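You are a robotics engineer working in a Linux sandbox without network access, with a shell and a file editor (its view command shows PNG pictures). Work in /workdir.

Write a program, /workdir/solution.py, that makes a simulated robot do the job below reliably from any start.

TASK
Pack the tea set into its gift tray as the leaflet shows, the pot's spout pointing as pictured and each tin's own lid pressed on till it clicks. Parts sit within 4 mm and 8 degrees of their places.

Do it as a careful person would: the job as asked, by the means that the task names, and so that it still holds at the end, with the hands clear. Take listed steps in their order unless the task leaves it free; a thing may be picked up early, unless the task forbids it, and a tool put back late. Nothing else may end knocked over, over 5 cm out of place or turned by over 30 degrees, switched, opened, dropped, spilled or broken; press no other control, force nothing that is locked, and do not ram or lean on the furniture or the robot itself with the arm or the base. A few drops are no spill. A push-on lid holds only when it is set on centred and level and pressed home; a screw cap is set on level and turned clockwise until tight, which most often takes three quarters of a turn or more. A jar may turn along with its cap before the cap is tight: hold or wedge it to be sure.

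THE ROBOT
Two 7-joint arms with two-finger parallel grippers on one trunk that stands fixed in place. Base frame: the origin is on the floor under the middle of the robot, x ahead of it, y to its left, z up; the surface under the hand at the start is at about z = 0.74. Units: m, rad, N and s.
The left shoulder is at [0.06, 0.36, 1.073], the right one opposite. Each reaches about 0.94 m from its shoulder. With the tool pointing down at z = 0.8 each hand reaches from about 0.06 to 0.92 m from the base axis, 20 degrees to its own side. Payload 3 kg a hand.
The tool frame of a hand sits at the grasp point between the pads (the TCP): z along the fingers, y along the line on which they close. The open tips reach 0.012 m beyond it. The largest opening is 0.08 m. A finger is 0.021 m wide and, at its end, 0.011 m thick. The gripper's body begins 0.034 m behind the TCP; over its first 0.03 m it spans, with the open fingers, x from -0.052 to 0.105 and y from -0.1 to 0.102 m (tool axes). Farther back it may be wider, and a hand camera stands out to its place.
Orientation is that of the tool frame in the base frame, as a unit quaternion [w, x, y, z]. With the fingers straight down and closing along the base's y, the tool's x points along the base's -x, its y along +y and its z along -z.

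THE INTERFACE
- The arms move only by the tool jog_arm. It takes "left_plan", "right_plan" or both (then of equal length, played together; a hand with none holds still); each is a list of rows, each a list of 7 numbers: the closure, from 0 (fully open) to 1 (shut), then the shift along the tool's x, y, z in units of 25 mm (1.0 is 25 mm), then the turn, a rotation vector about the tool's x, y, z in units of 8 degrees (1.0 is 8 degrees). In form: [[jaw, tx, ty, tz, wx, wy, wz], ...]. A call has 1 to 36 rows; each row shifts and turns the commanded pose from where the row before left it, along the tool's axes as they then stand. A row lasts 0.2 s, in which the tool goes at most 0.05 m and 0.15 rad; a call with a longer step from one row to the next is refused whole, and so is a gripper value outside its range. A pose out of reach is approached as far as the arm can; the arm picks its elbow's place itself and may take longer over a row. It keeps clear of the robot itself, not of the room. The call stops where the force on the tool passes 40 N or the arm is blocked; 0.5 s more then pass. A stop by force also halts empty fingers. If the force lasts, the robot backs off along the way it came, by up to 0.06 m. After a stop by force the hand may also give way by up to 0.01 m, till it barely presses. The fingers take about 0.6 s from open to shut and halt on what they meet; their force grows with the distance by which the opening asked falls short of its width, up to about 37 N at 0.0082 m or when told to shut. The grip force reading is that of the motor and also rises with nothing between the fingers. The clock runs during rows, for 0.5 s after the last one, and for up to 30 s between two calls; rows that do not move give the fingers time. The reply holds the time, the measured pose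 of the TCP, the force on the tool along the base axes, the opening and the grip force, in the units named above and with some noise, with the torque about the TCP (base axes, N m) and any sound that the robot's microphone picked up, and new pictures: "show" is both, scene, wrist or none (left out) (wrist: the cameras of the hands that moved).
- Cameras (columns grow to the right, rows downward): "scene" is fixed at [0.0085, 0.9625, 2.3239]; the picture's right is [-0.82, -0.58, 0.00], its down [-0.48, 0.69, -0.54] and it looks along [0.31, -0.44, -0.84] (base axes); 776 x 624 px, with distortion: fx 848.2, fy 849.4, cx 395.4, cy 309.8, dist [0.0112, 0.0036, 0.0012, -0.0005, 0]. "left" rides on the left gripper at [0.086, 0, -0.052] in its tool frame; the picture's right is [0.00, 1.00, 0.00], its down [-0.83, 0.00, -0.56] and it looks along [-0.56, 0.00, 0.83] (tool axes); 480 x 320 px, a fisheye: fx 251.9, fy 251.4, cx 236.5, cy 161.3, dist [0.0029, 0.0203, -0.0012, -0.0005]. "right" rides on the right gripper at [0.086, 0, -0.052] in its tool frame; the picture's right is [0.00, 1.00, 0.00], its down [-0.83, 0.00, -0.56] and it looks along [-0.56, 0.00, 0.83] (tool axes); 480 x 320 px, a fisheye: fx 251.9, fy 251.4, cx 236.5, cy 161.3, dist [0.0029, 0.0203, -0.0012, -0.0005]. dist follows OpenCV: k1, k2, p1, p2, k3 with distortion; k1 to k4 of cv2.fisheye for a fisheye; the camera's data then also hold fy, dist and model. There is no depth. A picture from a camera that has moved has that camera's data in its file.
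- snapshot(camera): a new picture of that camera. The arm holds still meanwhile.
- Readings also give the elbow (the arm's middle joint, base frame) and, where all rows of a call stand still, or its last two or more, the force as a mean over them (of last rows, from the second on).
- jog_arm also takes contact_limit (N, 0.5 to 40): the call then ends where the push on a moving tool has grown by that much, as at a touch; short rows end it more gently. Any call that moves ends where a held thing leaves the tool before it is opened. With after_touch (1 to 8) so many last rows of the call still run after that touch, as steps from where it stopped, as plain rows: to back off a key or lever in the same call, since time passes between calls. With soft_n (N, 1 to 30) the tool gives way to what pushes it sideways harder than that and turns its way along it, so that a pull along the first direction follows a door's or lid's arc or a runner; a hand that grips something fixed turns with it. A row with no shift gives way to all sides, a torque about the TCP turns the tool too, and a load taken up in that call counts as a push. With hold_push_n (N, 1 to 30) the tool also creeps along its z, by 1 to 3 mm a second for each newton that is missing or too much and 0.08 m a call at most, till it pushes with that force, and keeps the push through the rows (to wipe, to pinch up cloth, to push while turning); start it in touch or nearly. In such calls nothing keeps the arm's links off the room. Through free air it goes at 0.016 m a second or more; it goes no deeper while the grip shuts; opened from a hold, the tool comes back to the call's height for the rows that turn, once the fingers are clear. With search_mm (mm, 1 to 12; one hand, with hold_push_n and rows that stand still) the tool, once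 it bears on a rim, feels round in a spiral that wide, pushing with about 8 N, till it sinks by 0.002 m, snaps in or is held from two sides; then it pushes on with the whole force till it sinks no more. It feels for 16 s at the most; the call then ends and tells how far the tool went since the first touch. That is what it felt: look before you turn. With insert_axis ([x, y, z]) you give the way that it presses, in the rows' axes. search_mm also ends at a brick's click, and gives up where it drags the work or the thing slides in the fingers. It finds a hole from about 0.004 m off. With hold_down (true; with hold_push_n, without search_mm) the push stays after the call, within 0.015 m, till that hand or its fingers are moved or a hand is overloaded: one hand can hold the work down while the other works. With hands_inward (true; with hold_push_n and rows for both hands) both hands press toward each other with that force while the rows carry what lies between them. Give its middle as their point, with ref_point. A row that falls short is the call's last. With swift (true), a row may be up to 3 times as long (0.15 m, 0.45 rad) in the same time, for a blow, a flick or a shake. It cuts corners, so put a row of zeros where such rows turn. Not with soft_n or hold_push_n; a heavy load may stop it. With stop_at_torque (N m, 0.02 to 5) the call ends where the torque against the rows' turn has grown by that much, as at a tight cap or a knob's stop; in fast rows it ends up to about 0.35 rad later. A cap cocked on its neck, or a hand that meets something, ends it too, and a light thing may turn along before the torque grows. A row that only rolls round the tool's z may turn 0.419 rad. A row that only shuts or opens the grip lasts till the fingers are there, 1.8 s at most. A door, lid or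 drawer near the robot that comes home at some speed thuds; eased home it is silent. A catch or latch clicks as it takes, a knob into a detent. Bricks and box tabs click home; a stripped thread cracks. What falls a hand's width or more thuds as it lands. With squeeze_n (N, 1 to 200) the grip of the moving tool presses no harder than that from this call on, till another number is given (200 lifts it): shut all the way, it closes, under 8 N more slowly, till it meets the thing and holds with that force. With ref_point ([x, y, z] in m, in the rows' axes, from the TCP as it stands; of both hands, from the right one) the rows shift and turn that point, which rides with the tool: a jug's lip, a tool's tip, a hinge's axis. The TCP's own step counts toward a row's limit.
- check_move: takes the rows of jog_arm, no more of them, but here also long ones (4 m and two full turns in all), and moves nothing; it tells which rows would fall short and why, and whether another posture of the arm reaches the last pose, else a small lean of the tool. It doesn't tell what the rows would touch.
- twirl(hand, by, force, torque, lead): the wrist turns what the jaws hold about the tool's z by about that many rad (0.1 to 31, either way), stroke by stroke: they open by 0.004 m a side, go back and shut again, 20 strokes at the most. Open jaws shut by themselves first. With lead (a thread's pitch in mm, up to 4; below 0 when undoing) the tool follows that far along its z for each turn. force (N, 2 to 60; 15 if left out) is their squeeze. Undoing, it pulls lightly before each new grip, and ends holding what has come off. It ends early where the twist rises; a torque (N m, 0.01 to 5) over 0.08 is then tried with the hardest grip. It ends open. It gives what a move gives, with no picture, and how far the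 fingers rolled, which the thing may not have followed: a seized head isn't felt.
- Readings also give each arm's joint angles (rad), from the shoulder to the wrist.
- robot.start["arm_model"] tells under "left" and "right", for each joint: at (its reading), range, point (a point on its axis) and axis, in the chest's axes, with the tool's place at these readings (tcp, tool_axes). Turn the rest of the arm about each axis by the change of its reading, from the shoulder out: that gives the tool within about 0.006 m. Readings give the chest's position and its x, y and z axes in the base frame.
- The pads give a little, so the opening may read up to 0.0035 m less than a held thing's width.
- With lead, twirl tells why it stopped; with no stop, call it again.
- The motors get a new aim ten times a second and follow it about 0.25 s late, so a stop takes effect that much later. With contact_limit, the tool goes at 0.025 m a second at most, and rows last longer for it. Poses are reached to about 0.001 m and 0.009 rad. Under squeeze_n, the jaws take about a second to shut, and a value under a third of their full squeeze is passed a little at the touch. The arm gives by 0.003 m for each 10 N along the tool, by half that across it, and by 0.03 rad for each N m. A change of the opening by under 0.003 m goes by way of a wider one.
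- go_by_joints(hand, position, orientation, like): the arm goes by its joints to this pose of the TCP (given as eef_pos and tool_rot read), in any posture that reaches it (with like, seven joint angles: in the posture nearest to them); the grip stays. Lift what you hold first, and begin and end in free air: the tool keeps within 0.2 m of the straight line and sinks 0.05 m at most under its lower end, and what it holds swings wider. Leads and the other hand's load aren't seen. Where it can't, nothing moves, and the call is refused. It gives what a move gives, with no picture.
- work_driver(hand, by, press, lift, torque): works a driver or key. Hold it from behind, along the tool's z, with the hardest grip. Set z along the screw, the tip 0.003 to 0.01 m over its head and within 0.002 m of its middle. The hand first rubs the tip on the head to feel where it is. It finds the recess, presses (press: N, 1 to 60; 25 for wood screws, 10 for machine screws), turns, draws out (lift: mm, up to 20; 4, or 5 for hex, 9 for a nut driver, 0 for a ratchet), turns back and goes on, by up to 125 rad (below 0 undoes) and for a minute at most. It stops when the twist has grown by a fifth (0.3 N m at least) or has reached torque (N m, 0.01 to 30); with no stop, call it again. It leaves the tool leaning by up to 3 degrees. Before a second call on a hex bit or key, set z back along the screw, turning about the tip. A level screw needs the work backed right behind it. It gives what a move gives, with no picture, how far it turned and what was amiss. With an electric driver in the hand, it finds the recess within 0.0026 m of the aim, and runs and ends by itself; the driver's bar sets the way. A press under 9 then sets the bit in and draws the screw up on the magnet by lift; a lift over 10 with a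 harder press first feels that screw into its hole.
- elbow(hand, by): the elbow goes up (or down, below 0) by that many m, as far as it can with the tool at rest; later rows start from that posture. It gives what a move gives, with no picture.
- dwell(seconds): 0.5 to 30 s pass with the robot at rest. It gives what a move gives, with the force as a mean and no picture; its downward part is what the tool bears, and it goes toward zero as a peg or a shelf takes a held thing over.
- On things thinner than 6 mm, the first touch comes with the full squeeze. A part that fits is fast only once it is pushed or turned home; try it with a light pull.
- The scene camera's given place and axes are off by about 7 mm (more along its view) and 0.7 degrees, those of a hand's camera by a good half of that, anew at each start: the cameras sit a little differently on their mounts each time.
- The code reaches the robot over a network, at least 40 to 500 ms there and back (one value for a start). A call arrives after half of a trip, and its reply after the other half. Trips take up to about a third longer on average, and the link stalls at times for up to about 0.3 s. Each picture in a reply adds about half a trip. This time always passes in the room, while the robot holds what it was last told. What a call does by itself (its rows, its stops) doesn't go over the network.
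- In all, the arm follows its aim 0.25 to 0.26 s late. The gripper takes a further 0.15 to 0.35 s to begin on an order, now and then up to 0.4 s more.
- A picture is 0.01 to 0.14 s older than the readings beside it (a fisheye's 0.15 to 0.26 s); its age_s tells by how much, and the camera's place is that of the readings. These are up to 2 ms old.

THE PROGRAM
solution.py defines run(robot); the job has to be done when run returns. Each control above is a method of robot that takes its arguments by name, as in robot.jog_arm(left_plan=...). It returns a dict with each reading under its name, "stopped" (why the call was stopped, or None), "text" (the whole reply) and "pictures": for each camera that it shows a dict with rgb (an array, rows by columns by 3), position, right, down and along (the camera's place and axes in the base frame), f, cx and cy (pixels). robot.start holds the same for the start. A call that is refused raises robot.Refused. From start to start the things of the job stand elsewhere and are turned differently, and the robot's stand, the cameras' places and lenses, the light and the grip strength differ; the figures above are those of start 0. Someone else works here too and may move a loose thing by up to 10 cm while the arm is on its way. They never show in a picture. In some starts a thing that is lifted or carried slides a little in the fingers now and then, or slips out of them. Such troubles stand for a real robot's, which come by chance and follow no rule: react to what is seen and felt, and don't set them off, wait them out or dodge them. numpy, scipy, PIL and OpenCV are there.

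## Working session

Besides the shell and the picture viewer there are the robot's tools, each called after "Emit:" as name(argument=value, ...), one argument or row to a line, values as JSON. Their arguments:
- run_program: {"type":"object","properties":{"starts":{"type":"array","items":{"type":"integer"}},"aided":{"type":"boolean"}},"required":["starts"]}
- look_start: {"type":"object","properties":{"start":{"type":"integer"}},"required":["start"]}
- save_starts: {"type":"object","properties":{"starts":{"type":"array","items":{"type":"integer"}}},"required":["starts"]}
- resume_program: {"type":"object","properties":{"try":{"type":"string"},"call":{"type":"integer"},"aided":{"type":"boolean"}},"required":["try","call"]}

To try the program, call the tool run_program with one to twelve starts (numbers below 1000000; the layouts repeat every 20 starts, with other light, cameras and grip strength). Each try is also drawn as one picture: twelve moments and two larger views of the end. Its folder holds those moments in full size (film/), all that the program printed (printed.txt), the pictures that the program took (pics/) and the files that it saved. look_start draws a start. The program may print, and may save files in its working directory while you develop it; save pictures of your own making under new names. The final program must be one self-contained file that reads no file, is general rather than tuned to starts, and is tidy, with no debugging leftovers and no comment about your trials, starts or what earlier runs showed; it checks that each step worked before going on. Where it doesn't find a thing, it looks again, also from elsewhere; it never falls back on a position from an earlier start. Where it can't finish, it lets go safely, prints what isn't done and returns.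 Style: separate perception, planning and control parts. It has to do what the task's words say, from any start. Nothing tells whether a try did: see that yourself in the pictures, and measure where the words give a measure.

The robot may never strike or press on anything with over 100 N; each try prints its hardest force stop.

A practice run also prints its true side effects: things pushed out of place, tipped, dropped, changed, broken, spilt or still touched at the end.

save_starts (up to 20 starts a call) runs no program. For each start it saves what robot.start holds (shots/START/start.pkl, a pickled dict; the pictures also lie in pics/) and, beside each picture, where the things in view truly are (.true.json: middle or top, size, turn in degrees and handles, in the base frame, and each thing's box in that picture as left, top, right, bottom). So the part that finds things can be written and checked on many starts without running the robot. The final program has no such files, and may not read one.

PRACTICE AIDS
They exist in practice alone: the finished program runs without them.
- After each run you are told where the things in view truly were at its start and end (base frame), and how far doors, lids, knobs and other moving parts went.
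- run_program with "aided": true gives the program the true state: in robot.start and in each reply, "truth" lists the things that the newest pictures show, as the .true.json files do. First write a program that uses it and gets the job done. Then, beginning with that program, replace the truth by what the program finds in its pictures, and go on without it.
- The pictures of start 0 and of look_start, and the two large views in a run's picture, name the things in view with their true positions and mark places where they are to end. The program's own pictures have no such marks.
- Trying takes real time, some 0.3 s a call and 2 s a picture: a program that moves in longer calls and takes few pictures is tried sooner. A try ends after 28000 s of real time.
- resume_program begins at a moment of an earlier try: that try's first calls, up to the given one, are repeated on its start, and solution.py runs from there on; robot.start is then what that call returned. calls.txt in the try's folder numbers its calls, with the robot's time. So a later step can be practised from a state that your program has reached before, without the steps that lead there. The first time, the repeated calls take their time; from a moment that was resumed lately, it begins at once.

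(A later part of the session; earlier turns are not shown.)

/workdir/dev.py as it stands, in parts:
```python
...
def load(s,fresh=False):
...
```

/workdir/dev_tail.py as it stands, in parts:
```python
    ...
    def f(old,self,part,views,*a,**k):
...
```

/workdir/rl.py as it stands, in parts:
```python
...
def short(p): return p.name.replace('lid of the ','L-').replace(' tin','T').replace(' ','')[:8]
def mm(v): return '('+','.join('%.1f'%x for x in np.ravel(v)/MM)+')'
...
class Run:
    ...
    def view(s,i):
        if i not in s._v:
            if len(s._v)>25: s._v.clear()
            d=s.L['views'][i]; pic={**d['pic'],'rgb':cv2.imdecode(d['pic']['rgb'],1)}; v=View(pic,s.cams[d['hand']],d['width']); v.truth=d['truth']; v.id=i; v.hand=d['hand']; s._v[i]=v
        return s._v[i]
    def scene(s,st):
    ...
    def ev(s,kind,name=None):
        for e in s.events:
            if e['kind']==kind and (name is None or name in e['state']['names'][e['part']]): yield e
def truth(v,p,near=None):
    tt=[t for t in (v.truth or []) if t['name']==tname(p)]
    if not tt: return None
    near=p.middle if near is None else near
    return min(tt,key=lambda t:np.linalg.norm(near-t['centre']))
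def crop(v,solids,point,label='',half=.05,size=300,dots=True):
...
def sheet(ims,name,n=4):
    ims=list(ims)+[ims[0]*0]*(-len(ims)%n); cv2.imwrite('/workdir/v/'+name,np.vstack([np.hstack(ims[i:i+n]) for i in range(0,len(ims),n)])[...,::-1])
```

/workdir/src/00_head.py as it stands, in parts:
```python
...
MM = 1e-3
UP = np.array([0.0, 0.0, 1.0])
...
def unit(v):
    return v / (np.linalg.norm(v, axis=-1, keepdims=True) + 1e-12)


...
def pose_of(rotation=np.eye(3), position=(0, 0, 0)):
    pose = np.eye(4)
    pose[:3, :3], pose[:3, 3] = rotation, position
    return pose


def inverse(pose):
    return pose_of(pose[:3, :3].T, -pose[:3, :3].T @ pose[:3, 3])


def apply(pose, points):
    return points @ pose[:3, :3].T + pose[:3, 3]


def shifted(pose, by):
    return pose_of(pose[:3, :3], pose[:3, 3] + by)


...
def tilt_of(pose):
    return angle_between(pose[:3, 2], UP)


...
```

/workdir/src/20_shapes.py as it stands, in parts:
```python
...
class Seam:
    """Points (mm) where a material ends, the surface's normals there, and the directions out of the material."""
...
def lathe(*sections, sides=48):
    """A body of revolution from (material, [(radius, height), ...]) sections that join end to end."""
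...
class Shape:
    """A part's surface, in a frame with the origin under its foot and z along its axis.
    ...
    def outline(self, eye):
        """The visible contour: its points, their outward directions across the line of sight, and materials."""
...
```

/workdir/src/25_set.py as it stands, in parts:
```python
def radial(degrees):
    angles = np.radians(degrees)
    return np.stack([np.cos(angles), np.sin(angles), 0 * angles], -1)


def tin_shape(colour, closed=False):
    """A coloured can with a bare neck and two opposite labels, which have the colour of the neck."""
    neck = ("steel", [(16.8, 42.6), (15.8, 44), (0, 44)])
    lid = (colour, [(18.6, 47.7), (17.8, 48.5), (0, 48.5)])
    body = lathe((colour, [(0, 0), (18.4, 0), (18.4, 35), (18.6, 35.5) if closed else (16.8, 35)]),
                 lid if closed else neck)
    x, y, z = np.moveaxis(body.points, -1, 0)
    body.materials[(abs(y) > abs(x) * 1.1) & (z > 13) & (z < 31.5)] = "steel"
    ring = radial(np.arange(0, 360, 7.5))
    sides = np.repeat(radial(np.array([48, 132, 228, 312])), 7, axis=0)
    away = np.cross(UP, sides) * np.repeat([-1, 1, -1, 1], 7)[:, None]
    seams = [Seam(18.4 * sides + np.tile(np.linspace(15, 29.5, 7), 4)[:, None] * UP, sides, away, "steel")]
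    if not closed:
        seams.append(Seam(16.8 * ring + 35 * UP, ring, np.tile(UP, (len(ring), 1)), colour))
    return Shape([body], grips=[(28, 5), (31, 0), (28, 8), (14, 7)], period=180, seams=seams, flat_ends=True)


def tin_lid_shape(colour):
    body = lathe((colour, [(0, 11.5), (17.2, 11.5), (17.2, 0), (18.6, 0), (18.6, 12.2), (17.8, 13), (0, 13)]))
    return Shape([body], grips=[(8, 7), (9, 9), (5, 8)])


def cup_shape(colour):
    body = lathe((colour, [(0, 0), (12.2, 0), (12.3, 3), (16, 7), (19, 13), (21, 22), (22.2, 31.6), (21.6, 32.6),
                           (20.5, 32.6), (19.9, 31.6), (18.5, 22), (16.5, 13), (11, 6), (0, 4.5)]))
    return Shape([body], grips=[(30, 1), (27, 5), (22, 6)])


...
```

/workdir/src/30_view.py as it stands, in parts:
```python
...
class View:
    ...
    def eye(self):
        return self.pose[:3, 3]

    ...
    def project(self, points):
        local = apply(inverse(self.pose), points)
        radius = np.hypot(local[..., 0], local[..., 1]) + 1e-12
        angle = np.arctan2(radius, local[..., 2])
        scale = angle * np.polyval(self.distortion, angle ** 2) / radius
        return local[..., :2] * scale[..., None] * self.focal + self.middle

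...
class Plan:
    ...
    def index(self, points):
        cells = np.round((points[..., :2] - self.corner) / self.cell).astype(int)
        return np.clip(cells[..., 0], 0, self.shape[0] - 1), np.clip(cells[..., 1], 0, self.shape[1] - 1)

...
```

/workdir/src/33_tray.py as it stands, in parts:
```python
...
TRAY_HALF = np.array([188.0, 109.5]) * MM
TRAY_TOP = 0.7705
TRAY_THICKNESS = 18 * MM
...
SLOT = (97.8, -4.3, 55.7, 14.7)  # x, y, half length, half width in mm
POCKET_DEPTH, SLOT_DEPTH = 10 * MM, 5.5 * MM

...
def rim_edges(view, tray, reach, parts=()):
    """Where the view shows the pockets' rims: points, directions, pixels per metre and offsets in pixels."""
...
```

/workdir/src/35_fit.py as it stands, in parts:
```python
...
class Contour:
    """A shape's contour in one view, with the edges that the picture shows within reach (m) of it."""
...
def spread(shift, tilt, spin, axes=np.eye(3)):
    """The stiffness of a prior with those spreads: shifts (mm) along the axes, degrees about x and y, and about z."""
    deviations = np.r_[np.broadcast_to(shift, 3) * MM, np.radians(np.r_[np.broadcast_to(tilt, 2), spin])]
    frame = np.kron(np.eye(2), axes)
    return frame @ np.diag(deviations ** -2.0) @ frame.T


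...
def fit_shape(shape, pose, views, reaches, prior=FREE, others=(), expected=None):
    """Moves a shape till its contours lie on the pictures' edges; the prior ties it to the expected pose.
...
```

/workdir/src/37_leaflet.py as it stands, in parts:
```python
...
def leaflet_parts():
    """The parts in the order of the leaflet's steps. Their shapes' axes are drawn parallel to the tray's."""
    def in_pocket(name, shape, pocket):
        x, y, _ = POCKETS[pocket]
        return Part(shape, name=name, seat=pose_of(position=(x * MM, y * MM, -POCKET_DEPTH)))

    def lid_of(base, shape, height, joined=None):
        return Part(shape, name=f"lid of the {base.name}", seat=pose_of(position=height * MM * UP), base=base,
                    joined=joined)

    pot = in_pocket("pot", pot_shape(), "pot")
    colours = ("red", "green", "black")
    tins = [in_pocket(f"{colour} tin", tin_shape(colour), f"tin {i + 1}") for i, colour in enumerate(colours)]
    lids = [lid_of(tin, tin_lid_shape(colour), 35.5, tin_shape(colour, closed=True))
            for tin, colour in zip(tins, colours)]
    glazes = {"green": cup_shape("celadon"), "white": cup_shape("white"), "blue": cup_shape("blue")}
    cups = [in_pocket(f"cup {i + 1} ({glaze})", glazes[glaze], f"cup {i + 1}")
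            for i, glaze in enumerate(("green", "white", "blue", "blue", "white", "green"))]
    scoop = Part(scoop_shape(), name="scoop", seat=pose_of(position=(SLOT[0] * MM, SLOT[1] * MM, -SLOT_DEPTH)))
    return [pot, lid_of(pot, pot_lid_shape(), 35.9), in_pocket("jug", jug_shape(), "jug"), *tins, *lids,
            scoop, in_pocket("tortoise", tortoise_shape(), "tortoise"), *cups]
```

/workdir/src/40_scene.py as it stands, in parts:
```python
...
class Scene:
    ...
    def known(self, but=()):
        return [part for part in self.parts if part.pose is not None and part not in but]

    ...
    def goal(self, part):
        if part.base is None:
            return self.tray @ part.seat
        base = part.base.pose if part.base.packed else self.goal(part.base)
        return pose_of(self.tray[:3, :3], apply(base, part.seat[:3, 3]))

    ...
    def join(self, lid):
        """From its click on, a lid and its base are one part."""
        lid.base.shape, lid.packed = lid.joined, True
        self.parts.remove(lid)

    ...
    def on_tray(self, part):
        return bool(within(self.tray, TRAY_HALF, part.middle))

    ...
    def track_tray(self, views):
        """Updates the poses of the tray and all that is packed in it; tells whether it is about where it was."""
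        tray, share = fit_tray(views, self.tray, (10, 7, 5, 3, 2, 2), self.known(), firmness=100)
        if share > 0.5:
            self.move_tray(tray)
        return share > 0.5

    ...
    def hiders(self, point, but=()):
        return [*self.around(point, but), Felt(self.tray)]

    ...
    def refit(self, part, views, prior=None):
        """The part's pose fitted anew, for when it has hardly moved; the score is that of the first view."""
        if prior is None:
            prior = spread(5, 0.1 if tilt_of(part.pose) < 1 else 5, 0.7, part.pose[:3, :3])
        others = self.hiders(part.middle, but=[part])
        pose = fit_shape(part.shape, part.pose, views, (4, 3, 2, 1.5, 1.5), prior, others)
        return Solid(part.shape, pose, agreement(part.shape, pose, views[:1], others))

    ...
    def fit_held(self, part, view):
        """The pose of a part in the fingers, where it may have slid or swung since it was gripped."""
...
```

```bash
cd /workdir && sed -n '/== step tortoise/,/== step cup1/p' runs/011_start8/dev.txt | grep -v -E "track v|elbow" | cut -c1-170 | head -40; python - <<'EOF'
import pickle
L=pickle.load(open('/workdir/runs/011_start8/log.pkl','rb'))
for t in L['views'][30]['truth']+L['views'][5]['truth']: print(t['name'],t['size'],t['foot_top_z'],t['yaw'])
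EOF
```

```text
1304 == step tortoise 
1322    review tortoise v108 0.71 moved (-0.1,-0.6,0.8) tilt 0 err(-1.0,-1.2,0.2) tilt 0/0 yaw 2
1324    move tortoise left final from [0.59 0.3 ] pitch 0>0 head -77>49 w 33.2 gaps (7.0,7.0)
1332    refit tortoise v110 0.76 moved (-0.1,-0.1,-0.2) tilt 0 err(-1.1,-1.4,-0.0) tilt 0/0 yaw 1
1334    feel touched False miss (0.2,1.5,-1.0) F [1.0, 0.4, 0.0]
1337    grip w 25.7 f 16.0
1338    SETBACK Bumped the fingers did not close on it as they should
1341 == step tortoise look around
1350 == step tortoise 
1364    review tortoise v113 0.74 moved (-0.1,-0.2,0.3) tilt 0 err(0.2,-0.6,-0.0) tilt 0/0 yaw 1
1365    move tortoise left final from [0.59 0.3 ] pitch 0>0 head 82>-161 w 32.0 gaps (7.0,7.0)
1375    refit tortoise v115 0.69 moved (-0.1,-0.0,-0.0) tilt 0 err(0.1,-0.6,-0.1) tilt 0/0 yaw 1
1377    feel touched False miss (-1.2,0.0,0.6) F [0.2, -0.8, 1.3]
1379    grip w 25.5 f 13.2
1380    SETBACK Bumped the fingers did not close on it as they should
1381 == step tortoise look around
1390 == step tortoise 
1404    review tortoise v118 0.71 moved (0.1,-0.6,-0.6) tilt 0 err(-0.8,-1.5,-0.1) tilt 0/0 yaw 0
1405    move tortoise left final from [0.59 0.3 ] pitch 0>0 head -139>-21 w 32.0 gaps (7.0,7.0)
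1414    refit tortoise v120 0.59 moved (-0.2,0.0,-0.3) tilt 0 err(-1.0,-1.5,-0.4) tilt 0/0 yaw 0
1417    feel touched False miss (-0.0,-0.5,0.5) F [-0.1, -0.6, -0.7]
1420    grip w 25.7 f 12.9
1422    SETBACK Bumped the fingers did not close on it as they should
1424 == step tortoise look around
1436 == step tortoise 
1451    review tortoise v123 0.74 moved (-0.2,-0.4,-0.2) tilt 0 err(-0.7,-0.6,0.0) tilt 0/0 yaw 1
1453    move tortoise left final from [0.59 0.3 ] pitch -0>0 head 42>159 w 32.0 gaps (7.0,7.0)
1466    refit tortoise v125 0.71 moved (0.2,0.2,-0.5) tilt 0 err(-0.5,-0.4,-0.5) tilt 0/0 yaw 1
1468    feel touched False miss (0.1,0.0,-0.2) F [-0.7, 0.1, 0.8]
1470    grip w 25.2 f 13.2
1472    SETBACK Bumped the fingers did not close on it as they should
1474 == step tortoise look around
1482 == step tortoise 
1499    review tortoise v128 0.74 moved (-0.1,-0.2,0.1) tilt 0 err(-0.5,-0.8,0.1) tilt 0/0 yaw 1
1501    move tortoise left final from [0.59 0.3 ] pitch -0>0 head -108>9 w 29.6 gaps (7.0,7.0)
1511    refit tortoise v130 0.69 moved (-0.1,-0.0,-0.3) tilt 0 err(-0.6,-0.8,-0.2) tilt 0/0 yaw 1
1513    feel touched False miss (-0.4,-1.1,0.8) F [-0.5, 0.8, 0.0]
1516    grip w 25.5 f 13.1
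1528    held tortoise v131 0.49 moved (-0.2,-0.2,-0.7) tilt 0 err(0.9,0.2,-0.4) tilt 0/3 yaw 1
1535    feel touched True miss (0.1,-0.4,7.9) F [-0.2, -0.3, 0.7]
green tasting cup [0.047, 0.045, 0.033] [0.752, 0.785] 179.0
white tasting cup [0.047, 0.045, 0.033] [0.752, 0.785] -90.0
blue tasting cup [0.047, 0.045, 0.033] [0.752, 0.785] 29.0
blue tasting cup [0.047, 0.045, 0.033] [0.752, 0.785] 12.0
white tasting cup [0.047, 0.045, 0.033] [0.752, 0.785] 102.0
green tasting cup [0.047, 0.045, 0.033] [0.752, 0.785] 83.0
small clay pot [0.1, 0.057, 0.043] [0.752, 0.795] 120.0
small clay pot lid [0.039, 0.039, 0.025] [0.752, 0.777] 119.0
cream sharing jug [0.047, 0.045, 0.052] [0.752, 0.804] -168.0
small red tin [0.038, 0.038, 0.045] [0.752, 0.797] 60.0
small green tin [0.038, 0.038, 0.045] [0.752, 0.797] 150.0
small black tin [0.038, 0.038, 0.045] [0.752, 0.797] 170.0
bamboo leaf scoop [0.11, 0.026, 0.014] [0.752, 0.766] 86.0
clay tortoise [0.038, 0.04, 0.032] [0.752, 0.784] 141.0
red tin lid [0.038, 0.038, 0.014] [0.752, 0.766] 150.0
green tin lid [0.038, 0.038, 0.014] [0.74, 0.754] 33.0
green tasting cup [0.047, 0.045, 0.033] [0.752, 0.785] 179.0
white tasting cup [0.047, 0.045, 0.033] [0.752, 0.785] -90.0
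blue tasting cup [0.047, 0.045, 0.033] [0.752, 0.785] 29.0
blue tasting cup [0.047, 0.045, 0.033] [0.752, 0.785] 12.0
white tasting cup [0.047, 0.045, 0.033] [0.752, 0.785] 102.0
green tasting cup [0.047, 0.045, 0.033] [0.752, 0.785] 83.0
small clay pot [0.1, 0.057, 0.043] [0.752, 0.795] 120.0
small clay pot lid [0.039, 0.039, 0.025] [0.752, 0.777] 119.0
cream sharing jug [0.047, 0.045, 0.052] [0.752, 0.804] -168.0
small red tin [0.038, 0.038, 0.045] [0.752, 0.797] 60.0
small green tin [0.038, 0.038, 0.045] [0.752, 0.797] 150.0
small black tin [0.038, 0.038, 0.045] [0.752, 0.797] 170.0
bamboo leaf scoop [0.11, 0.026, 0.014] [0.752, 0.766] 86.0
clay tortoise [0.038, 0.04, 0.032] [0.752, 0.784] 141.0
red tin lid [0.038, 0.038, 0.014] [0.752, 0.766] 150.0
green tin lid [0.038, 0.038, 0.014] [0.74, 0.754] 33.0
```

```bash
cd /workdir && cat > a3.py <<'EOF'
from rl import *
from scipy.optimize import minimize
def tin(colour,rb,hs,rn,ht,ch):
    body = lathe((colour, [(0, 0), (rb, 0), (rb, hs), (rn, hs)]), ("steel", [(rn, ht-1.4*ch), (rn-ch, ht), (0, ht)]))
    ring = radial(np.arange(0, 360, 7.5))
    return Shape([body], grips=[(28,5)], period=None, seams=[Seam(rn * ring + hs * UP, ring, np.tile(UP, (len(ring), 1)), colour)])
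def lid(colour,r,h,ch):
    return Shape([lathe((colour, [(0, h-1.5), (17.2, h-1.5), (17.2, 0), (r, 0), (r, h-ch), (r-ch, h), (0, h)]))], grips=[(8,7)])
cases=[]
for name in ['011_start5','011_start0','011_start8','011_start3']:
    R=Run(name)
    for e in R.ev('refit',' tin'):
        sc=R.scene(e['state']); p=sc.parts[e['part']]
        if len(e['views'])==3 and not e['args'] and tilt_of(e['pose'])<2 and not sc.on_tray(p) and e['score']>.5:
            vs=[R.view(i) for i in e['views']]; t=truth(vs[0],p)
            cases.append((name,p,e['pose'],vs,sc.hiders(p.middle,[p]),t))
print(len(cases))
def classes(sh,pose,c):
    l=apply(inverse(pose),c.points)/MM; r=np.hypot(l[:,0],l[:,1]); z=l[:,2]; d=c.directions@pose[:3,:3]; H=sh.height/MM
    side=abs(d[:,2])<.25
    return np.where(z<.6,'foot',np.where(z>H-1.6,'top',np.where(side,np.where(r>17.8,'body','neck'),np.where(r>17.8,'shoulder','seam'))))
def run(kind,make,*par):
    out={}; errs=[]; S={}
    for name,p,pose,vs,others,t in cases:
        if p.clicks!=(kind=='lid'): continue
        col=p.name.split()[-2]; sh=S.setdefault(col,None) or make(col,*par); S[col]=sh
        pose=fit_shape(sh,pose,vs,(3,2,1.5,1.5),spread(5,.1,.7),others)
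        for v in vs:
            c=Contour(sh,pose,v,1.5*MM,others); k=classes(sh,pose,c)
            for n in set(k):
                m=(k==n)&(c.strength>.1)
                if m.sum()>3: out.setdefault(n,[]).append(np.median(c.offsets[m]/c.scale[m])/MM)
        if t: errs.append((pose[2,3]-t['foot_top_z'][0])/MM)
    print(kind,par,' '.join('%s %.2f±%.2f(%d)'%(n,np.median(v),np.std(v),len(v)) for n,v in sorted(out.items())),'foot err %.2f'%np.mean(errs))
run('tin',tin,18.4,35,16.8,44,1)
run('tin',tin,18.4,34,16.8,44,1)
run('tin',tin,18.4,34,16.8,45,1)
run('tin',tin,18.6,34,17.2,45,1)
run('lid',lid,18.6,13,.8)
run('lid',lid,18.6,14,.8)
run('lid',lid,18.8,14,1.2)
EOF
python a3.py
```

```text
25
tin (18.4, 35, 16.8, 44, 1) body -0.06±0.30(36) foot -0.33±0.30(36) neck 0.12±0.41(36) shoulder 0.43±0.47(3) top 0.24±0.48(36) foot err -0.00
tin (18.4, 34, 16.8, 44, 1) body -0.08±0.30(36) foot -0.32±0.28(36) neck 0.18±0.37(36) shoulder 0.77±0.00(2) top 0.24±0.49(36) foot err -0.02
tin (18.4, 34, 16.8, 45, 1) body -0.04±0.35(36) foot -0.49±0.40(36) neck 0.26±0.37(36) shoulder 0.80±0.25(2) top 0.33±0.24(36) foot err -0.99
tin (18.6, 34, 17.2, 45, 1) body -0.16±0.46(36) foot -0.68±0.49(36) neck -0.00±0.55(36) shoulder 1.10±0.22(3) top 0.34±0.29(36) foot err -1.96
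lid (18.6, 13, 0.8) body -0.10±0.15(39) foot -0.01±0.26(39) top 0.07±0.21(39) foot err -1.00
lid (18.6, 14, 0.8) body -0.03±0.20(39) foot -0.28±0.32(39) top 0.09±0.25(39) foot err -2.52
lid (18.8, 14, 1.2) body -0.15±0.28(39) foot -0.40±0.36(39) top 0.28±0.26(39) foot err -2.89
```

```bash
cd /workdir && sed -i 's/seams=\[Seam(rn \* ring + hs \* UP, ring,/seams=[Seam(rn * ring + hs * UP, ring+UP,/' a3.py && python - <<'EOF'
s=open('/workdir/a3.py').read()
s=s[:s.index("run('tin',tin,18.4,35")]
s=s.replace("pose=fit_shape(sh,pose,vs,(3,2,1.5,1.5),spread(5,.1,.7),others)","pose=pose.copy(); pose[2,3]=t['foot_top_z'][0]+DZ[name] if t else pose[2,3]; pose=fit_shape(sh,pose,vs,(3,2,1.5,1.5),spread((5,5,.02 if t else 5),.1,.7),others)")
s=s.replace("cases=[]","cases=[]; DZ={}").replace("    R=Run(name)\n","    R=Run(name); DZ[name]=0\n    print(name,'tray z',R.L['end']['tray'][2,3].round(4))\n")
s=s.replace("if t: errs.append((pose[2,3]-t['foot_top_z'][0])/MM)","if t: errs.append(((pose[:3,3]-t['centre'])@unit(np.mean([v.tool[:3,0] for v in vs],0)*[1,1,0]))/MM)").replace("foot err","x err")
s+='''
for par in [(18.4,35,16.8,44,1),(18.4,34,16.8,44,1),(18.4,34,17,44.5,1),(18.4,35,17,45,1),(18.4,33,17,45,1)]: run('tin',tin,*par)
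for par in [(18.6,13,.8),(18.6,12.5,.8),(18.6,12,.8),(18.6,13.5,1.5),(18.7,13,1.5)]: run('lid',lid,*par)
'''
open('/workdir/a3.py','w').write(s)
EOF
python a3.py
```

```text
011_start5 tray z 0.7703
011_start0 tray z 0.7703
011_start8 tray z 0.7698
011_start3 tray z 0.7697
25
tin (18.4, 35, 16.8, 44, 1) body -0.06±0.27(36) foot -0.34±0.22(36) neck 0.07±0.23(36) seam 0.07±0.26(34) shoulder 0.43±0.26(2) top 0.12±0.36(33) x err -0.30
tin (18.4, 34, 16.8, 44, 1) body -0.06±0.31(36) foot -0.17±0.27(36) neck 0.09±0.28(36) seam 0.29±0.46(35) shoulder 0.76±0.19(2) top 0.00±0.36(33) x err -0.57
tin (18.4, 34, 17, 44.5, 1) body -0.04±0.33(36) foot -0.08±0.31(36) neck 0.05±0.20(36) seam 0.29±0.50(36) shoulder 0.73±0.20(2) top -0.49±0.38(33) x err -0.79
tin (18.4, 35, 17, 45, 1) body -0.03±0.28(36) foot -0.20±0.28(36) neck 0.03±0.20(36) seam 0.01±0.39(35) shoulder 0.40±0.22(2) top -0.76±0.34(33) x err -0.59
tin (18.4, 33, 17, 45, 1) body -0.05±0.39(36) foot -0.04±0.33(36) neck 0.04±0.28(36) seam 0.53±0.56(36) shoulder 0.75±0.45(2) top -0.85±0.35(33) x err -0.89
lid (18.6, 13, 0.8) body -0.06±0.15(39) foot 0.15±0.21(39) top -0.31±0.27(39) x err -0.66
lid (18.6, 12.5, 0.8) body -0.12±0.16(39) foot 0.04±0.26(39) top -0.02±0.24(39) x err -0.40
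lid (18.6, 12, 0.8) body -0.12±0.17(39) foot -0.00±0.33(39) top 0.24±0.31(39) x err -0.22
lid (18.6, 13.5, 1.5) body -0.09±0.15(39) foot 0.11±0.22(39) top -0.17±0.25(39) x err -0.57
lid (18.7, 13, 1.5) body -0.20±0.16(39) foot 0.04±0.23(39) top -0.02±0.24(39) x err -0.56
```

```bash
cd /workdir && cat >> rl.py <<'EOF'
EOF
cat > ed.py <<'EOF'
def sub(path, old, new, count=1):
    path=path if path.startswith('/') else '/workdir/'+path
    s=open(path).read()
    assert old in s, (path, old)
    open(path,'w').write(s.replace(old,new,count))
def between(path, a, b, new):
    path=path if path.startswith('/') else '/workdir/'+path
    s=open(path).read(); i=s.index(a); j=s.index(b,i) if b else len(s)
    open(path,'w').write(s[:i]+new+s[j:])
EOF
python - <<'EOF'
from ed import *
p='src/25_set.py'
between(p,'def tin_shape','def cup_shape','''def tin_shape(colour, closed=False):
    """A coloured can with a bare neck and two opposite labels, which have the colour of the neck."""
    neck = [(colour, [(16.9, 35)]), ("steel", [(16.9, 42.6), (15.9, 44), (0, 44)])]
    lid = [(colour, [(18.6, 36.5), (18.6, 48.1), (17.5, 49.2), (0, 49.2)])]
    body = lathe((colour, [(0, 0), (17.7, 0), (18.4, 0.7), (18.4, 35)]), *(lid if closed else neck))
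    x, y, z = np.moveaxis(body.points, -1, 0)
    body.materials[(abs(y) > abs(x) * 1.1) & (z > 13) & (z < 31.5)] = "steel"
    ring = radial(np.arange(0, 360, 5))
    sides = np.repeat(radial(np.array([48, 132, 228, 312])), 7, axis=0)
    away = np.cross(UP, sides) * np.repeat([-1, 1, -1, 1], 7)[:, None]
    seams = [Seam(18.4 * sides + np.tile(np.linspace(15, 29.5, 7), 4)[:, None] * UP, sides, away, "steel")]
    if not closed:
        seams.append(Seam(16.9 * ring + 35 * UP, ring + UP, np.tile(UP, (len(ring), 1)), colour))
    return Shape([body], grips=[(28, 5), (31, 0), (28, 8), (14, 7)], period=180, seams=seams, flat_ends=True)


def tin_lid_shape(colour):
    body = lathe((colour, [(0, 11.2), (17.2, 11.2), (17.2, 0), (18.6, 0), (18.6, 11.6), (17.5, 12.7), (0, 12.7)]))
    return Shape([body], grips=[(8, 7), (9, 9), (5, 8)])


''')
sub('src/33_tray.py','TRAY_TOP = 0.7705','TRAY_TOP = 0.77')
sub('src/33_tray.py','POCKET_DEPTH, SLOT_DEPTH = 10 * MM, 5.5 * MM','POCKET_DEPTH, SLOT_DEPTH = 11 * MM, 5 * MM')
sub('src/37_leaflet.py','35.5, tin_shape','36.5, tin_shape')
sub('src/37_leaflet.py','35.9)','36.5)')
EOF
cat > a4.py <<'EOF'
from rl import *
E=[];ims=[]
for name in ['011_start5','011_start0','011_start8','011_start3']:
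    R=Run(name); last=None
    for e in R.ev('held','lid of the'):
        sc=R.scene(e['state']); p=sc.parts[e['part']]
        if not p.clicks or np.linalg.norm(p.middle-p.base.middle)>.06: continue
        if last is not None and e['views'][0]-last==1: last+=1; continue
        v=R.view(e['views'][0]); last=v.id; tl=truth(v,p); tt=truth(v,p.base)
        if not tt: continue
        A=v.tool[:3,:3]; sc.track_tray([v]); b=p.base; p.pose=e['pose']; f=sc.fit_held(p,v); p.pose=f.pose
        g=sc.goal(b); r=[]
        for d in ((0,0,0),(1.5,0,0),(-1,1,0)):
            b.pose=shifted(g,np.array(d)*MM); fb=sc.refit(b,[v],spread((2,2,.1),.1,.7)); r.append((fb.middle-tt['centre'])@A)
        el=(f.middle-tl['centre'])@A if tl else np.full(3,np.nan); E.append(np.r_[el,r[0]])
        print(name[4:],short(p),'v%d'%v.id,'lid',mm(el),'tin %.2f'%fb.score,*map(mm,r)); ims.append(crop(v,[f,fb],b.middle+.02*UP,f'v{v.id}',size=400))
E=np.array(E)/MM; print(np.nanmean(E,0),np.nanstd(E,0),'diff',np.nanmean(E[:,:2]-E[:,3:5],0),np.nanstd(E[:,:2]-E[:,3:5],0))
sheet(ims[:6],'a1.png',3)
EOF
python a4.py
```

```text
start5 L-redT v72 lid (2.0,0.8,0.7) tin 0.33 (-0.0,0.4,0.7) (0.0,0.5,0.7) (-0.0,0.3,0.7)
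start5 L-greenT v90 lid (0.9,0.5,1.0) tin 0.59 (-0.3,1.1,0.4) (-0.3,1.2,0.4) (-0.2,1.1,0.4)
start5 L-blackT v97 lid (nan,nan,nan) tin 0.32 (-0.2,0.6,0.5) (-0.2,0.6,0.5) (-0.2,0.5,0.5)
start0 L-redT v117 lid (0.4,0.2,0.8) tin 0.35 (0.0,0.8,-0.3) (0.0,0.7,-0.3) (0.0,0.8,-0.3)
start0 L-greenT v123 lid (-0.6,-0.3,1.1) tin 0.33 (-0.5,-0.3,-0.1) (-0.5,-0.4,-0.1) (-0.6,-0.3,-0.1)
start0 L-greenT v132 lid (0.1,0.3,1.1) tin 0.41 (-1.0,0.6,-0.0) (-1.1,0.5,-0.0) (-1.1,0.7,-0.0)
start0 L-greenT v141 lid (1.8,0.1,1.5) tin 0.41 (0.9,0.5,-0.1) (0.9,0.6,-0.1) (0.9,0.4,-0.1)
start0 L-blackT v146 lid (nan,nan,nan) tin 0.35 (-0.4,-0.1,-0.2) (-0.4,-0.1,-0.2) (-0.4,-0.0,-0.2)
start8 L-redT v71 lid (1.3,0.5,1.0) tin 0.39 (-0.5,1.7,0.8) (-0.6,1.8,0.8) (-0.4,1.7,0.8)
start8 L-redT v80 lid (0.5,0.1,1.4) tin 0.26 (-0.1,0.4,0.6) (-0.2,0.3,0.6) (-0.1,0.5,0.6)
start8 L-greenT v85 lid (-0.2,-0.2,1.8) tin 0.37 (-0.3,0.0,0.4) (-0.3,-0.1,0.4) (-0.4,0.1,0.4)
start8 L-greenT v95 lid (1.0,1.3,0.9) tin 0.63 (-0.4,1.3,0.6) (-0.4,1.4,0.7) (-0.3,1.3,0.6)
start8 L-blackT v100 lid (nan,nan,nan) tin 0.30 (-0.9,0.3,0.6) (-0.9,0.2,0.6) (-1.0,0.4,0.6)
start3 L-redT v73 lid (1.5,0.6,0.0) tin 0.26 (1.0,0.2,-0.8) (1.0,0.1,-0.8) (0.9,0.2,-0.8)
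start3 L-greenT v78 lid (1.7,0.1,0.9) tin 0.31 (1.4,0.4,-0.6) (1.4,0.3,-0.6) (1.2,0.4,-0.6)
start3 L-blackT v83 lid (nan,nan,nan) tin 0.38 (1.4,0.1,-0.5) (1.4,0.1,-0.5) (1.3,0.2,-0.5)
[ 0.86  0.34  1.02 -0.    0.5   0.13] [0.78 0.43 0.42 0.72 0.51 0.48] diff [ 0.85 -0.25] [0.63 0.43]
```

```bash
cd /workdir && cat > a5.py <<'EOF'
from rl import *
ims=[]
for name,ids in [('011_start5',[72,90]),('011_start0',[117,141]),('011_start8',[71,85])]:
    R=Run(name)
    for e in R.ev('held','lid of the'):
        if e['views'][0] not in ids: continue
        sc=R.scene(e['state']); p=sc.parts[e['part']]; v=R.view(e['views'][0]); f=sc.fit_held(p,v); t=truth(v,p)
        im=crop(v,[],f.middle,f'v{v.id}',half=.028,size=500)
        c=v.project(f.middle); k=250/(.028*v.focal[0]/np.linalg.norm(v.eye-f.middle))
        for pose,col in((f.pose,(0,255,255)),(pose_of(np.eye(3),np.array(t['centre'])-p.shape.centre),(255,255,0))):
            for a in (v.project(apply(pose,p.shape.outline(apply(inverse(pose),v.eye))[0]))-c)*k+250: cv2.circle(im,tuple(int(round(x)) for x in a),1,col,-1)
        ims.append(im); print(v.id,t,mm(apply(inverse(v.tool),f.middle)),mm(apply(inverse(v.tool),np.array(t['centre']))),mm(apply(inverse(v.tool),p.middle)))
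sheet(ims,'a1.png',3)
EOF
python a5.py
```

```text
72 {'name': 'red tin lid', 'centre': [0.511, 0.214, 0.822], 'size': [0.038, 0.038, 0.014], 'yaw': 111.0, 'tilt': 1, 'foot_top_z': [0.814, 0.829]} (1.4,0.5,9.4) (-0.6,-0.3,9.0) (0.7,0.0,9.0)
90 {'name': 'green tin lid', 'centre': [0.507, 0.164, 0.826], 'size': [0.038, 0.038, 0.014], 'yaw': 80.0, 'tilt': 1, 'foot_top_z': [0.819, 0.833]} (-0.2,0.3,7.3) (-1.1,-0.1,6.0) (-0.7,0.0,9.0)
117 {'name': 'red tin lid', 'centre': [0.555, 0.11, 0.823], 'size': [0.038, 0.038, 0.014], 'yaw': -147.0, 'tilt': 1, 'foot_top_z': [0.815, 0.83]} (2.2,1.0,8.9) (1.6,1.1,8.6) (0.0,0.0,7.9)
141 {'name': 'green tin lid', 'centre': [0.558, 0.058, 0.824], 'size': [0.038, 0.038, 0.014], 'yaw': 90.0, 'tilt': 0, 'foot_top_z': [0.817, 0.831]} (-0.7,1.0,8.4) (-2.6,1.1,6.8) (0.0,0.0,9.2)
71 {'name': 'red tin lid', 'centre': [0.66, -0.035, 0.825], 'size': [0.038, 0.038, 0.014], 'yaw': 150.0, 'tilt': 1, 'foot_top_z': [0.818, 0.832]} (1.5,0.6,7.3) (0.2,0.2,6.0) (0.1,-0.0,8.8)
85 {'name': 'green tin lid', 'centre': [0.659, -0.086, 0.824], 'size': [0.038, 0.038, 0.014], 'yaw': 32.0, 'tilt': 0, 'foot_top_z': [0.817, 0.831]} (0.5,0.7,9.3) (0.5,1.0,7.7) (-0.2,0.0,9.2)
```

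View /workdir/v/a1.png

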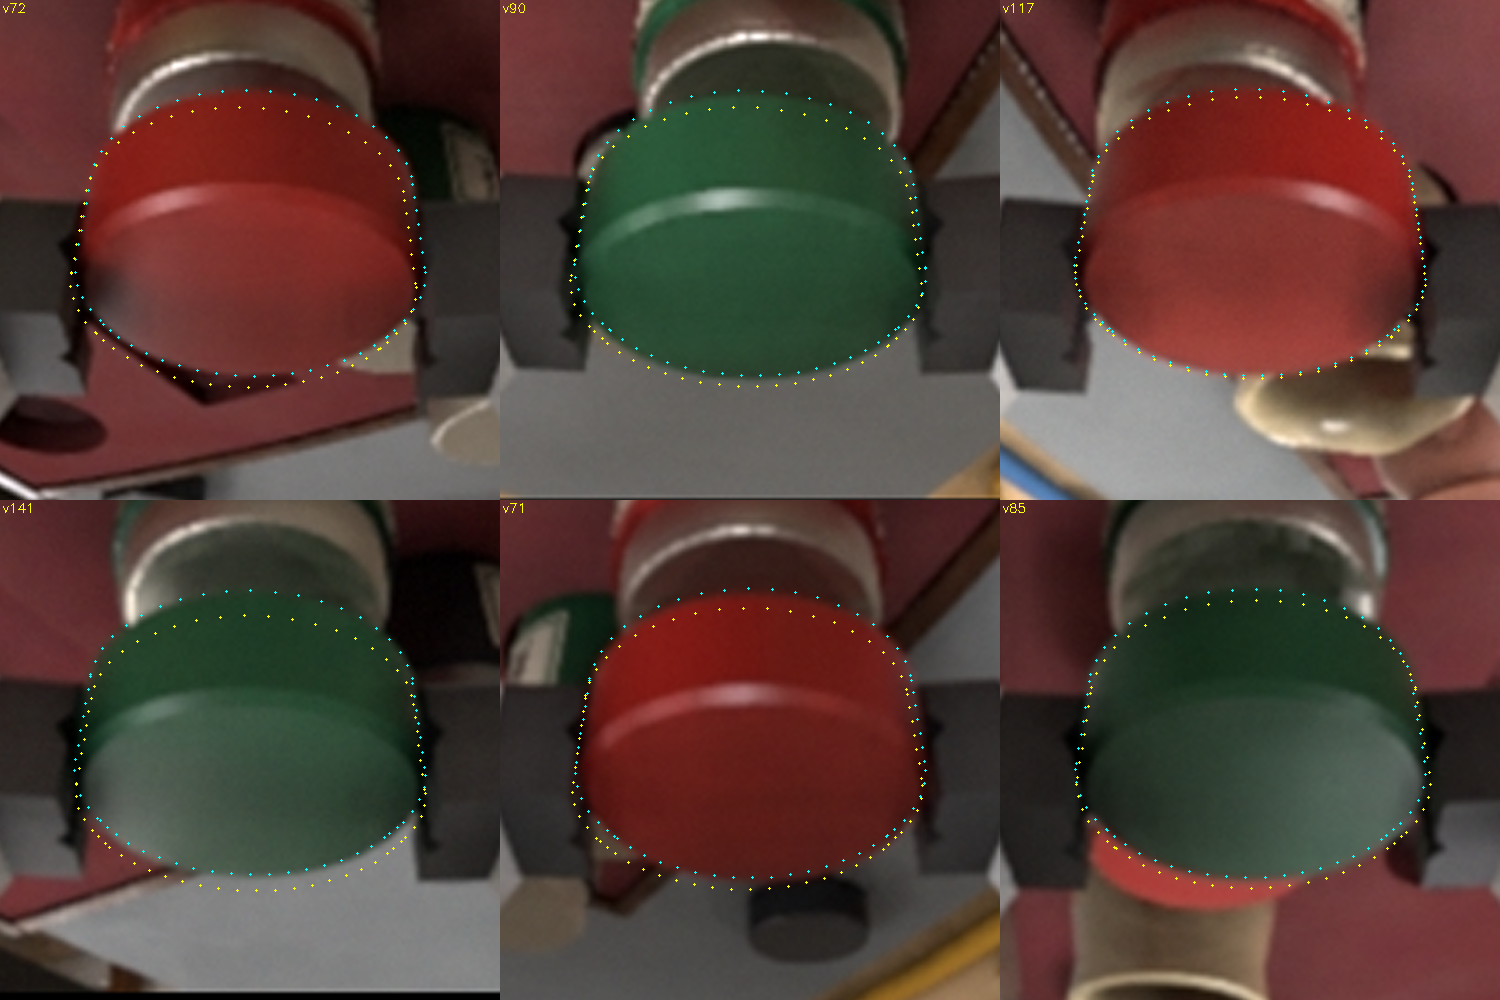

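```bash
cd /workdir && sed -n '/== check/,$p' runs/011_start0/dev.txt | grep -v -E "elbow" | cut -c1-200 | head -50; grep -h "track" runs/011_start*/dev.txt | grep False; cat > a6.py <<'EOF'
from rl import *
R=Run('011_start8'); e=list(R.ev('track'))[-1]; print(e['views'],e['ok']); sc=R.scene(e['state']); ims=[]
for i in e['views']:
    v=R.view(i); im=cv2.resize(v.rgb,None,fx=1.5,fy=1.5,interpolation=cv2.INTER_CUBIC)
    pts,_,_,off,w=rim_edges(v,sc.tray,3,sc.known())
    for a,o,k in zip(v.project(pts),off,w): cv2.circle(im,tuple(int(round(x*1.5+.25)) for x in a),1,(0,255,0) if k and abs(o)<1 else (255,255,0) if k else (0,200,255),-1)
    c=np.array([(1,1,0),(1,-1,0),(-1,-1,0),(-1,1,0),(1,1,0)])*np.r_[TRAY_HALF,0]
    for a in v.project(apply(sc.tray,np.concatenate([np.linspace(c[k],c[k+1],30) for k in range(4)]))): cv2.circle(im,tuple(int(round(x*1.5+.25)) for x in a),1,(255,0,255),-1)
    ims.append(im)
sheet(ims[:4],'a1.png',2)
EOF
python a6.py
```

```text
2271 == check
2307    track v219 True (1.1,2.1,-0.4) yaw -90.0
2317    seated pot False (0.7,-1.6,0.4) tilt 0.0 yaw 179.0
2318    seated jug True (-0.5,1.3,-1.0) tilt 0.2 yaw -0.2
2318    review jug v219 0.49 moved (0.2,0.0,0.4) tilt 0 err(-0.4,0.7,0.5) tilt 0/0 yaw -1
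2318    seated redT True (1.6,0.6,-0.8) tilt 0.6 yaw -0.4
2318    review redT v219 0.51 moved (0.1,1.3,-1.6) tilt 1 err(-1.2,-0.3,3.1) tilt 1/0 yaw 1
2318    seated greenT True (1.7,-0.2,-1.9) tilt 0.4 yaw -1.6
2318    review greenT v219 0.69 moved (-0.3,-0.8,-1.0) tilt 0 err(-0.0,1.1,2.0) tilt 0/0 yaw -3
2318    seated blackT True (0.2,-0.1,-1.3) tilt 1.6 yaw -0.6
2318    review blackT v219 0.57 moved (-0.2,-1.5,0.4) tilt 2 err(-1.1,1.2,2.5) tilt 2/0 yaw 1
2318    seated scoop True (1.1,2.2,-0.3) tilt 0.9 yaw -0.6
2318    review scoop v219 0.81 moved (0.4,-0.9,-1.6) tilt 1 err(-0.0,0.8,-0.4) tilt 1/0 yaw -1
2318    seated tortoise True (-1.4,0.6,-0.6) tilt 0.6 yaw -0.1
2318    review tortoise v219 0.57 moved (-0.1,-0.1,0.7) tilt 1 err(0.7,-0.1,0.9) tilt 1/0 yaw -1
2319    seated cup1(gre False (-0.7,-0.1,4.0) tilt 0.9 yaw -0.1
2319    seated cup2(whi True (-0.4,-1.7,2.6) tilt 0.3 yaw 0.2
2319    review cup2(whi v219 0.48 moved (-1.8,-0.3,0.8) tilt 0 err(0.4,0.8,3.5) tilt 0/0
2319    seated cup3(blu True (1.4,0.5,1.8) tilt 0.3 yaw 0.3
2319    review cup3(blu v219 0.60 moved (-0.0,-2.8,0.7) tilt 0 err(0.5,-1.2,2.8) tilt 0/0
2319    seated cup4(blu False (1.4,-0.6,6.4) tilt 0.4 yaw 0.1
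2319    seated cup5(whi False (1.9,-0.9,3.6) tilt 0.5 yaw 0.2
2319    seated cup6(gre False (1.2,-0.0,4.2) tilt 0.1 yaw 0.0
2319    pot 0.68! L-pot 0.56! jug 0.49 redT 0.51 greenT 0.69 blackT 0.57 scoop 0.81 tortoise 0.57 cup1(gre 0.49! cup2(whi 0.48 cup3(blu 0.60 cup4(blu 0.47! cup5(whi 0.54! cup6(gre 0.53!
2319 == step pot 
2346    track v225 True (0.3,0.7,-0.0) yaw -89.9
2349    review L-pot v225 0.46 moved (-1.3,-0.1,2.5) tilt 1 err(-0.5,-0.4,2.1) tilt 1/0
2351    move L-pot left SPOT [0.62 0.42] from [0.55 0.27] pitch 1>0 head -10>-20 w 11.0 gaps (7.0,7.0)
2359    refit L-pot v227 0.63 moved (-0.1,0.1,-0.3) tilt 1 err(-0.6,-0.3,1.9) tilt 1/0
2362    feel touched False miss (0.2,-0.2,1.3) F [-0.6, 0.1, -0.1]
2364    grip w 10.9 f 16.0
2374    held L-pot v228 0.87 moved (-0.7,0.2,-1.6) tilt 0 err(-1.2,0.8,0.5) tilt 0/1
2377    feel touched True miss (0.6,-0.0,7.1) F [-0.4, -1.0, 0.5]
2381 == step pot 
2391    track v229 True (-0.2,0.2,-0.1) yaw -90.0
2398    review pot v229 0.76 moved (-0.2,0.1,-0.5) tilt 0 err(-0.9,0.9,0.9) tilt 0/0 yaw -1
2398    seated pot False (1.1,-1.4,0.2) tilt 0.0 yaw 179.8
2399    move pot left final from [0.55 0.27] pitch 0>0 head -120>60 w 54.6 gaps (7.0,7.0)
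2410    refit pot v231 0.67 moved (0.2,0.0,-0.3) tilt 0 err(-0.6,0.9,0.7) tilt 0/0 yaw -1
2412    feel touched False miss (-0.5,0.3,0.7) F [-0.1, 0.0, -0.5]
2414    grip w 56.4 f 12.7
2426    held pot v232 0.64 moved (-0.3,-1.1,-0.7) tilt 0 err(-1.6,-1.9,1.0) tilt 0/1 yaw -0
2426    track v232 True (-0.7,0.3,0.0) yaw -90.0
2436    feel touched True miss (0.3,0.2,7.3) F [0.5, -0.3, -0.1]
2441    track v233 True (0.4,-0.1,-0.1) yaw -90.1
2441    refit pot v233 0.75 moved (-1.0,0.2,0.4) tilt 1 err(-0.7,-1.3,0.5) tilt 1/0 yaw 0
2441    seated pot True (-0.1,-1.1,-0.2) tilt 1.2 yaw 0.5
2441 == step L-pot 
2453    review L-pot v234 0.75 moved (-0.9,-0.7,-8.0) tilt 179 err(-0.9,0.2,-7.1) tilt 179/0
2466    track v236 True (-1.8,0.1,0.1) yaw -90.0
2888    track v276 False (0.0,0.0,0.0) yaw -89.8
1917    track v158 False (0.0,0.0,0.0) yaw -90.1
2041    track v166 False (0.0,0.0,0.0) yaw -90.1
2191    track v177 False (0.0,0.0,0.0) yaw -89.9
1899    track v163 False (0.0,0.0,0.0) yaw -90.1
[163, 164, 165, 166, 167, 168] False
```

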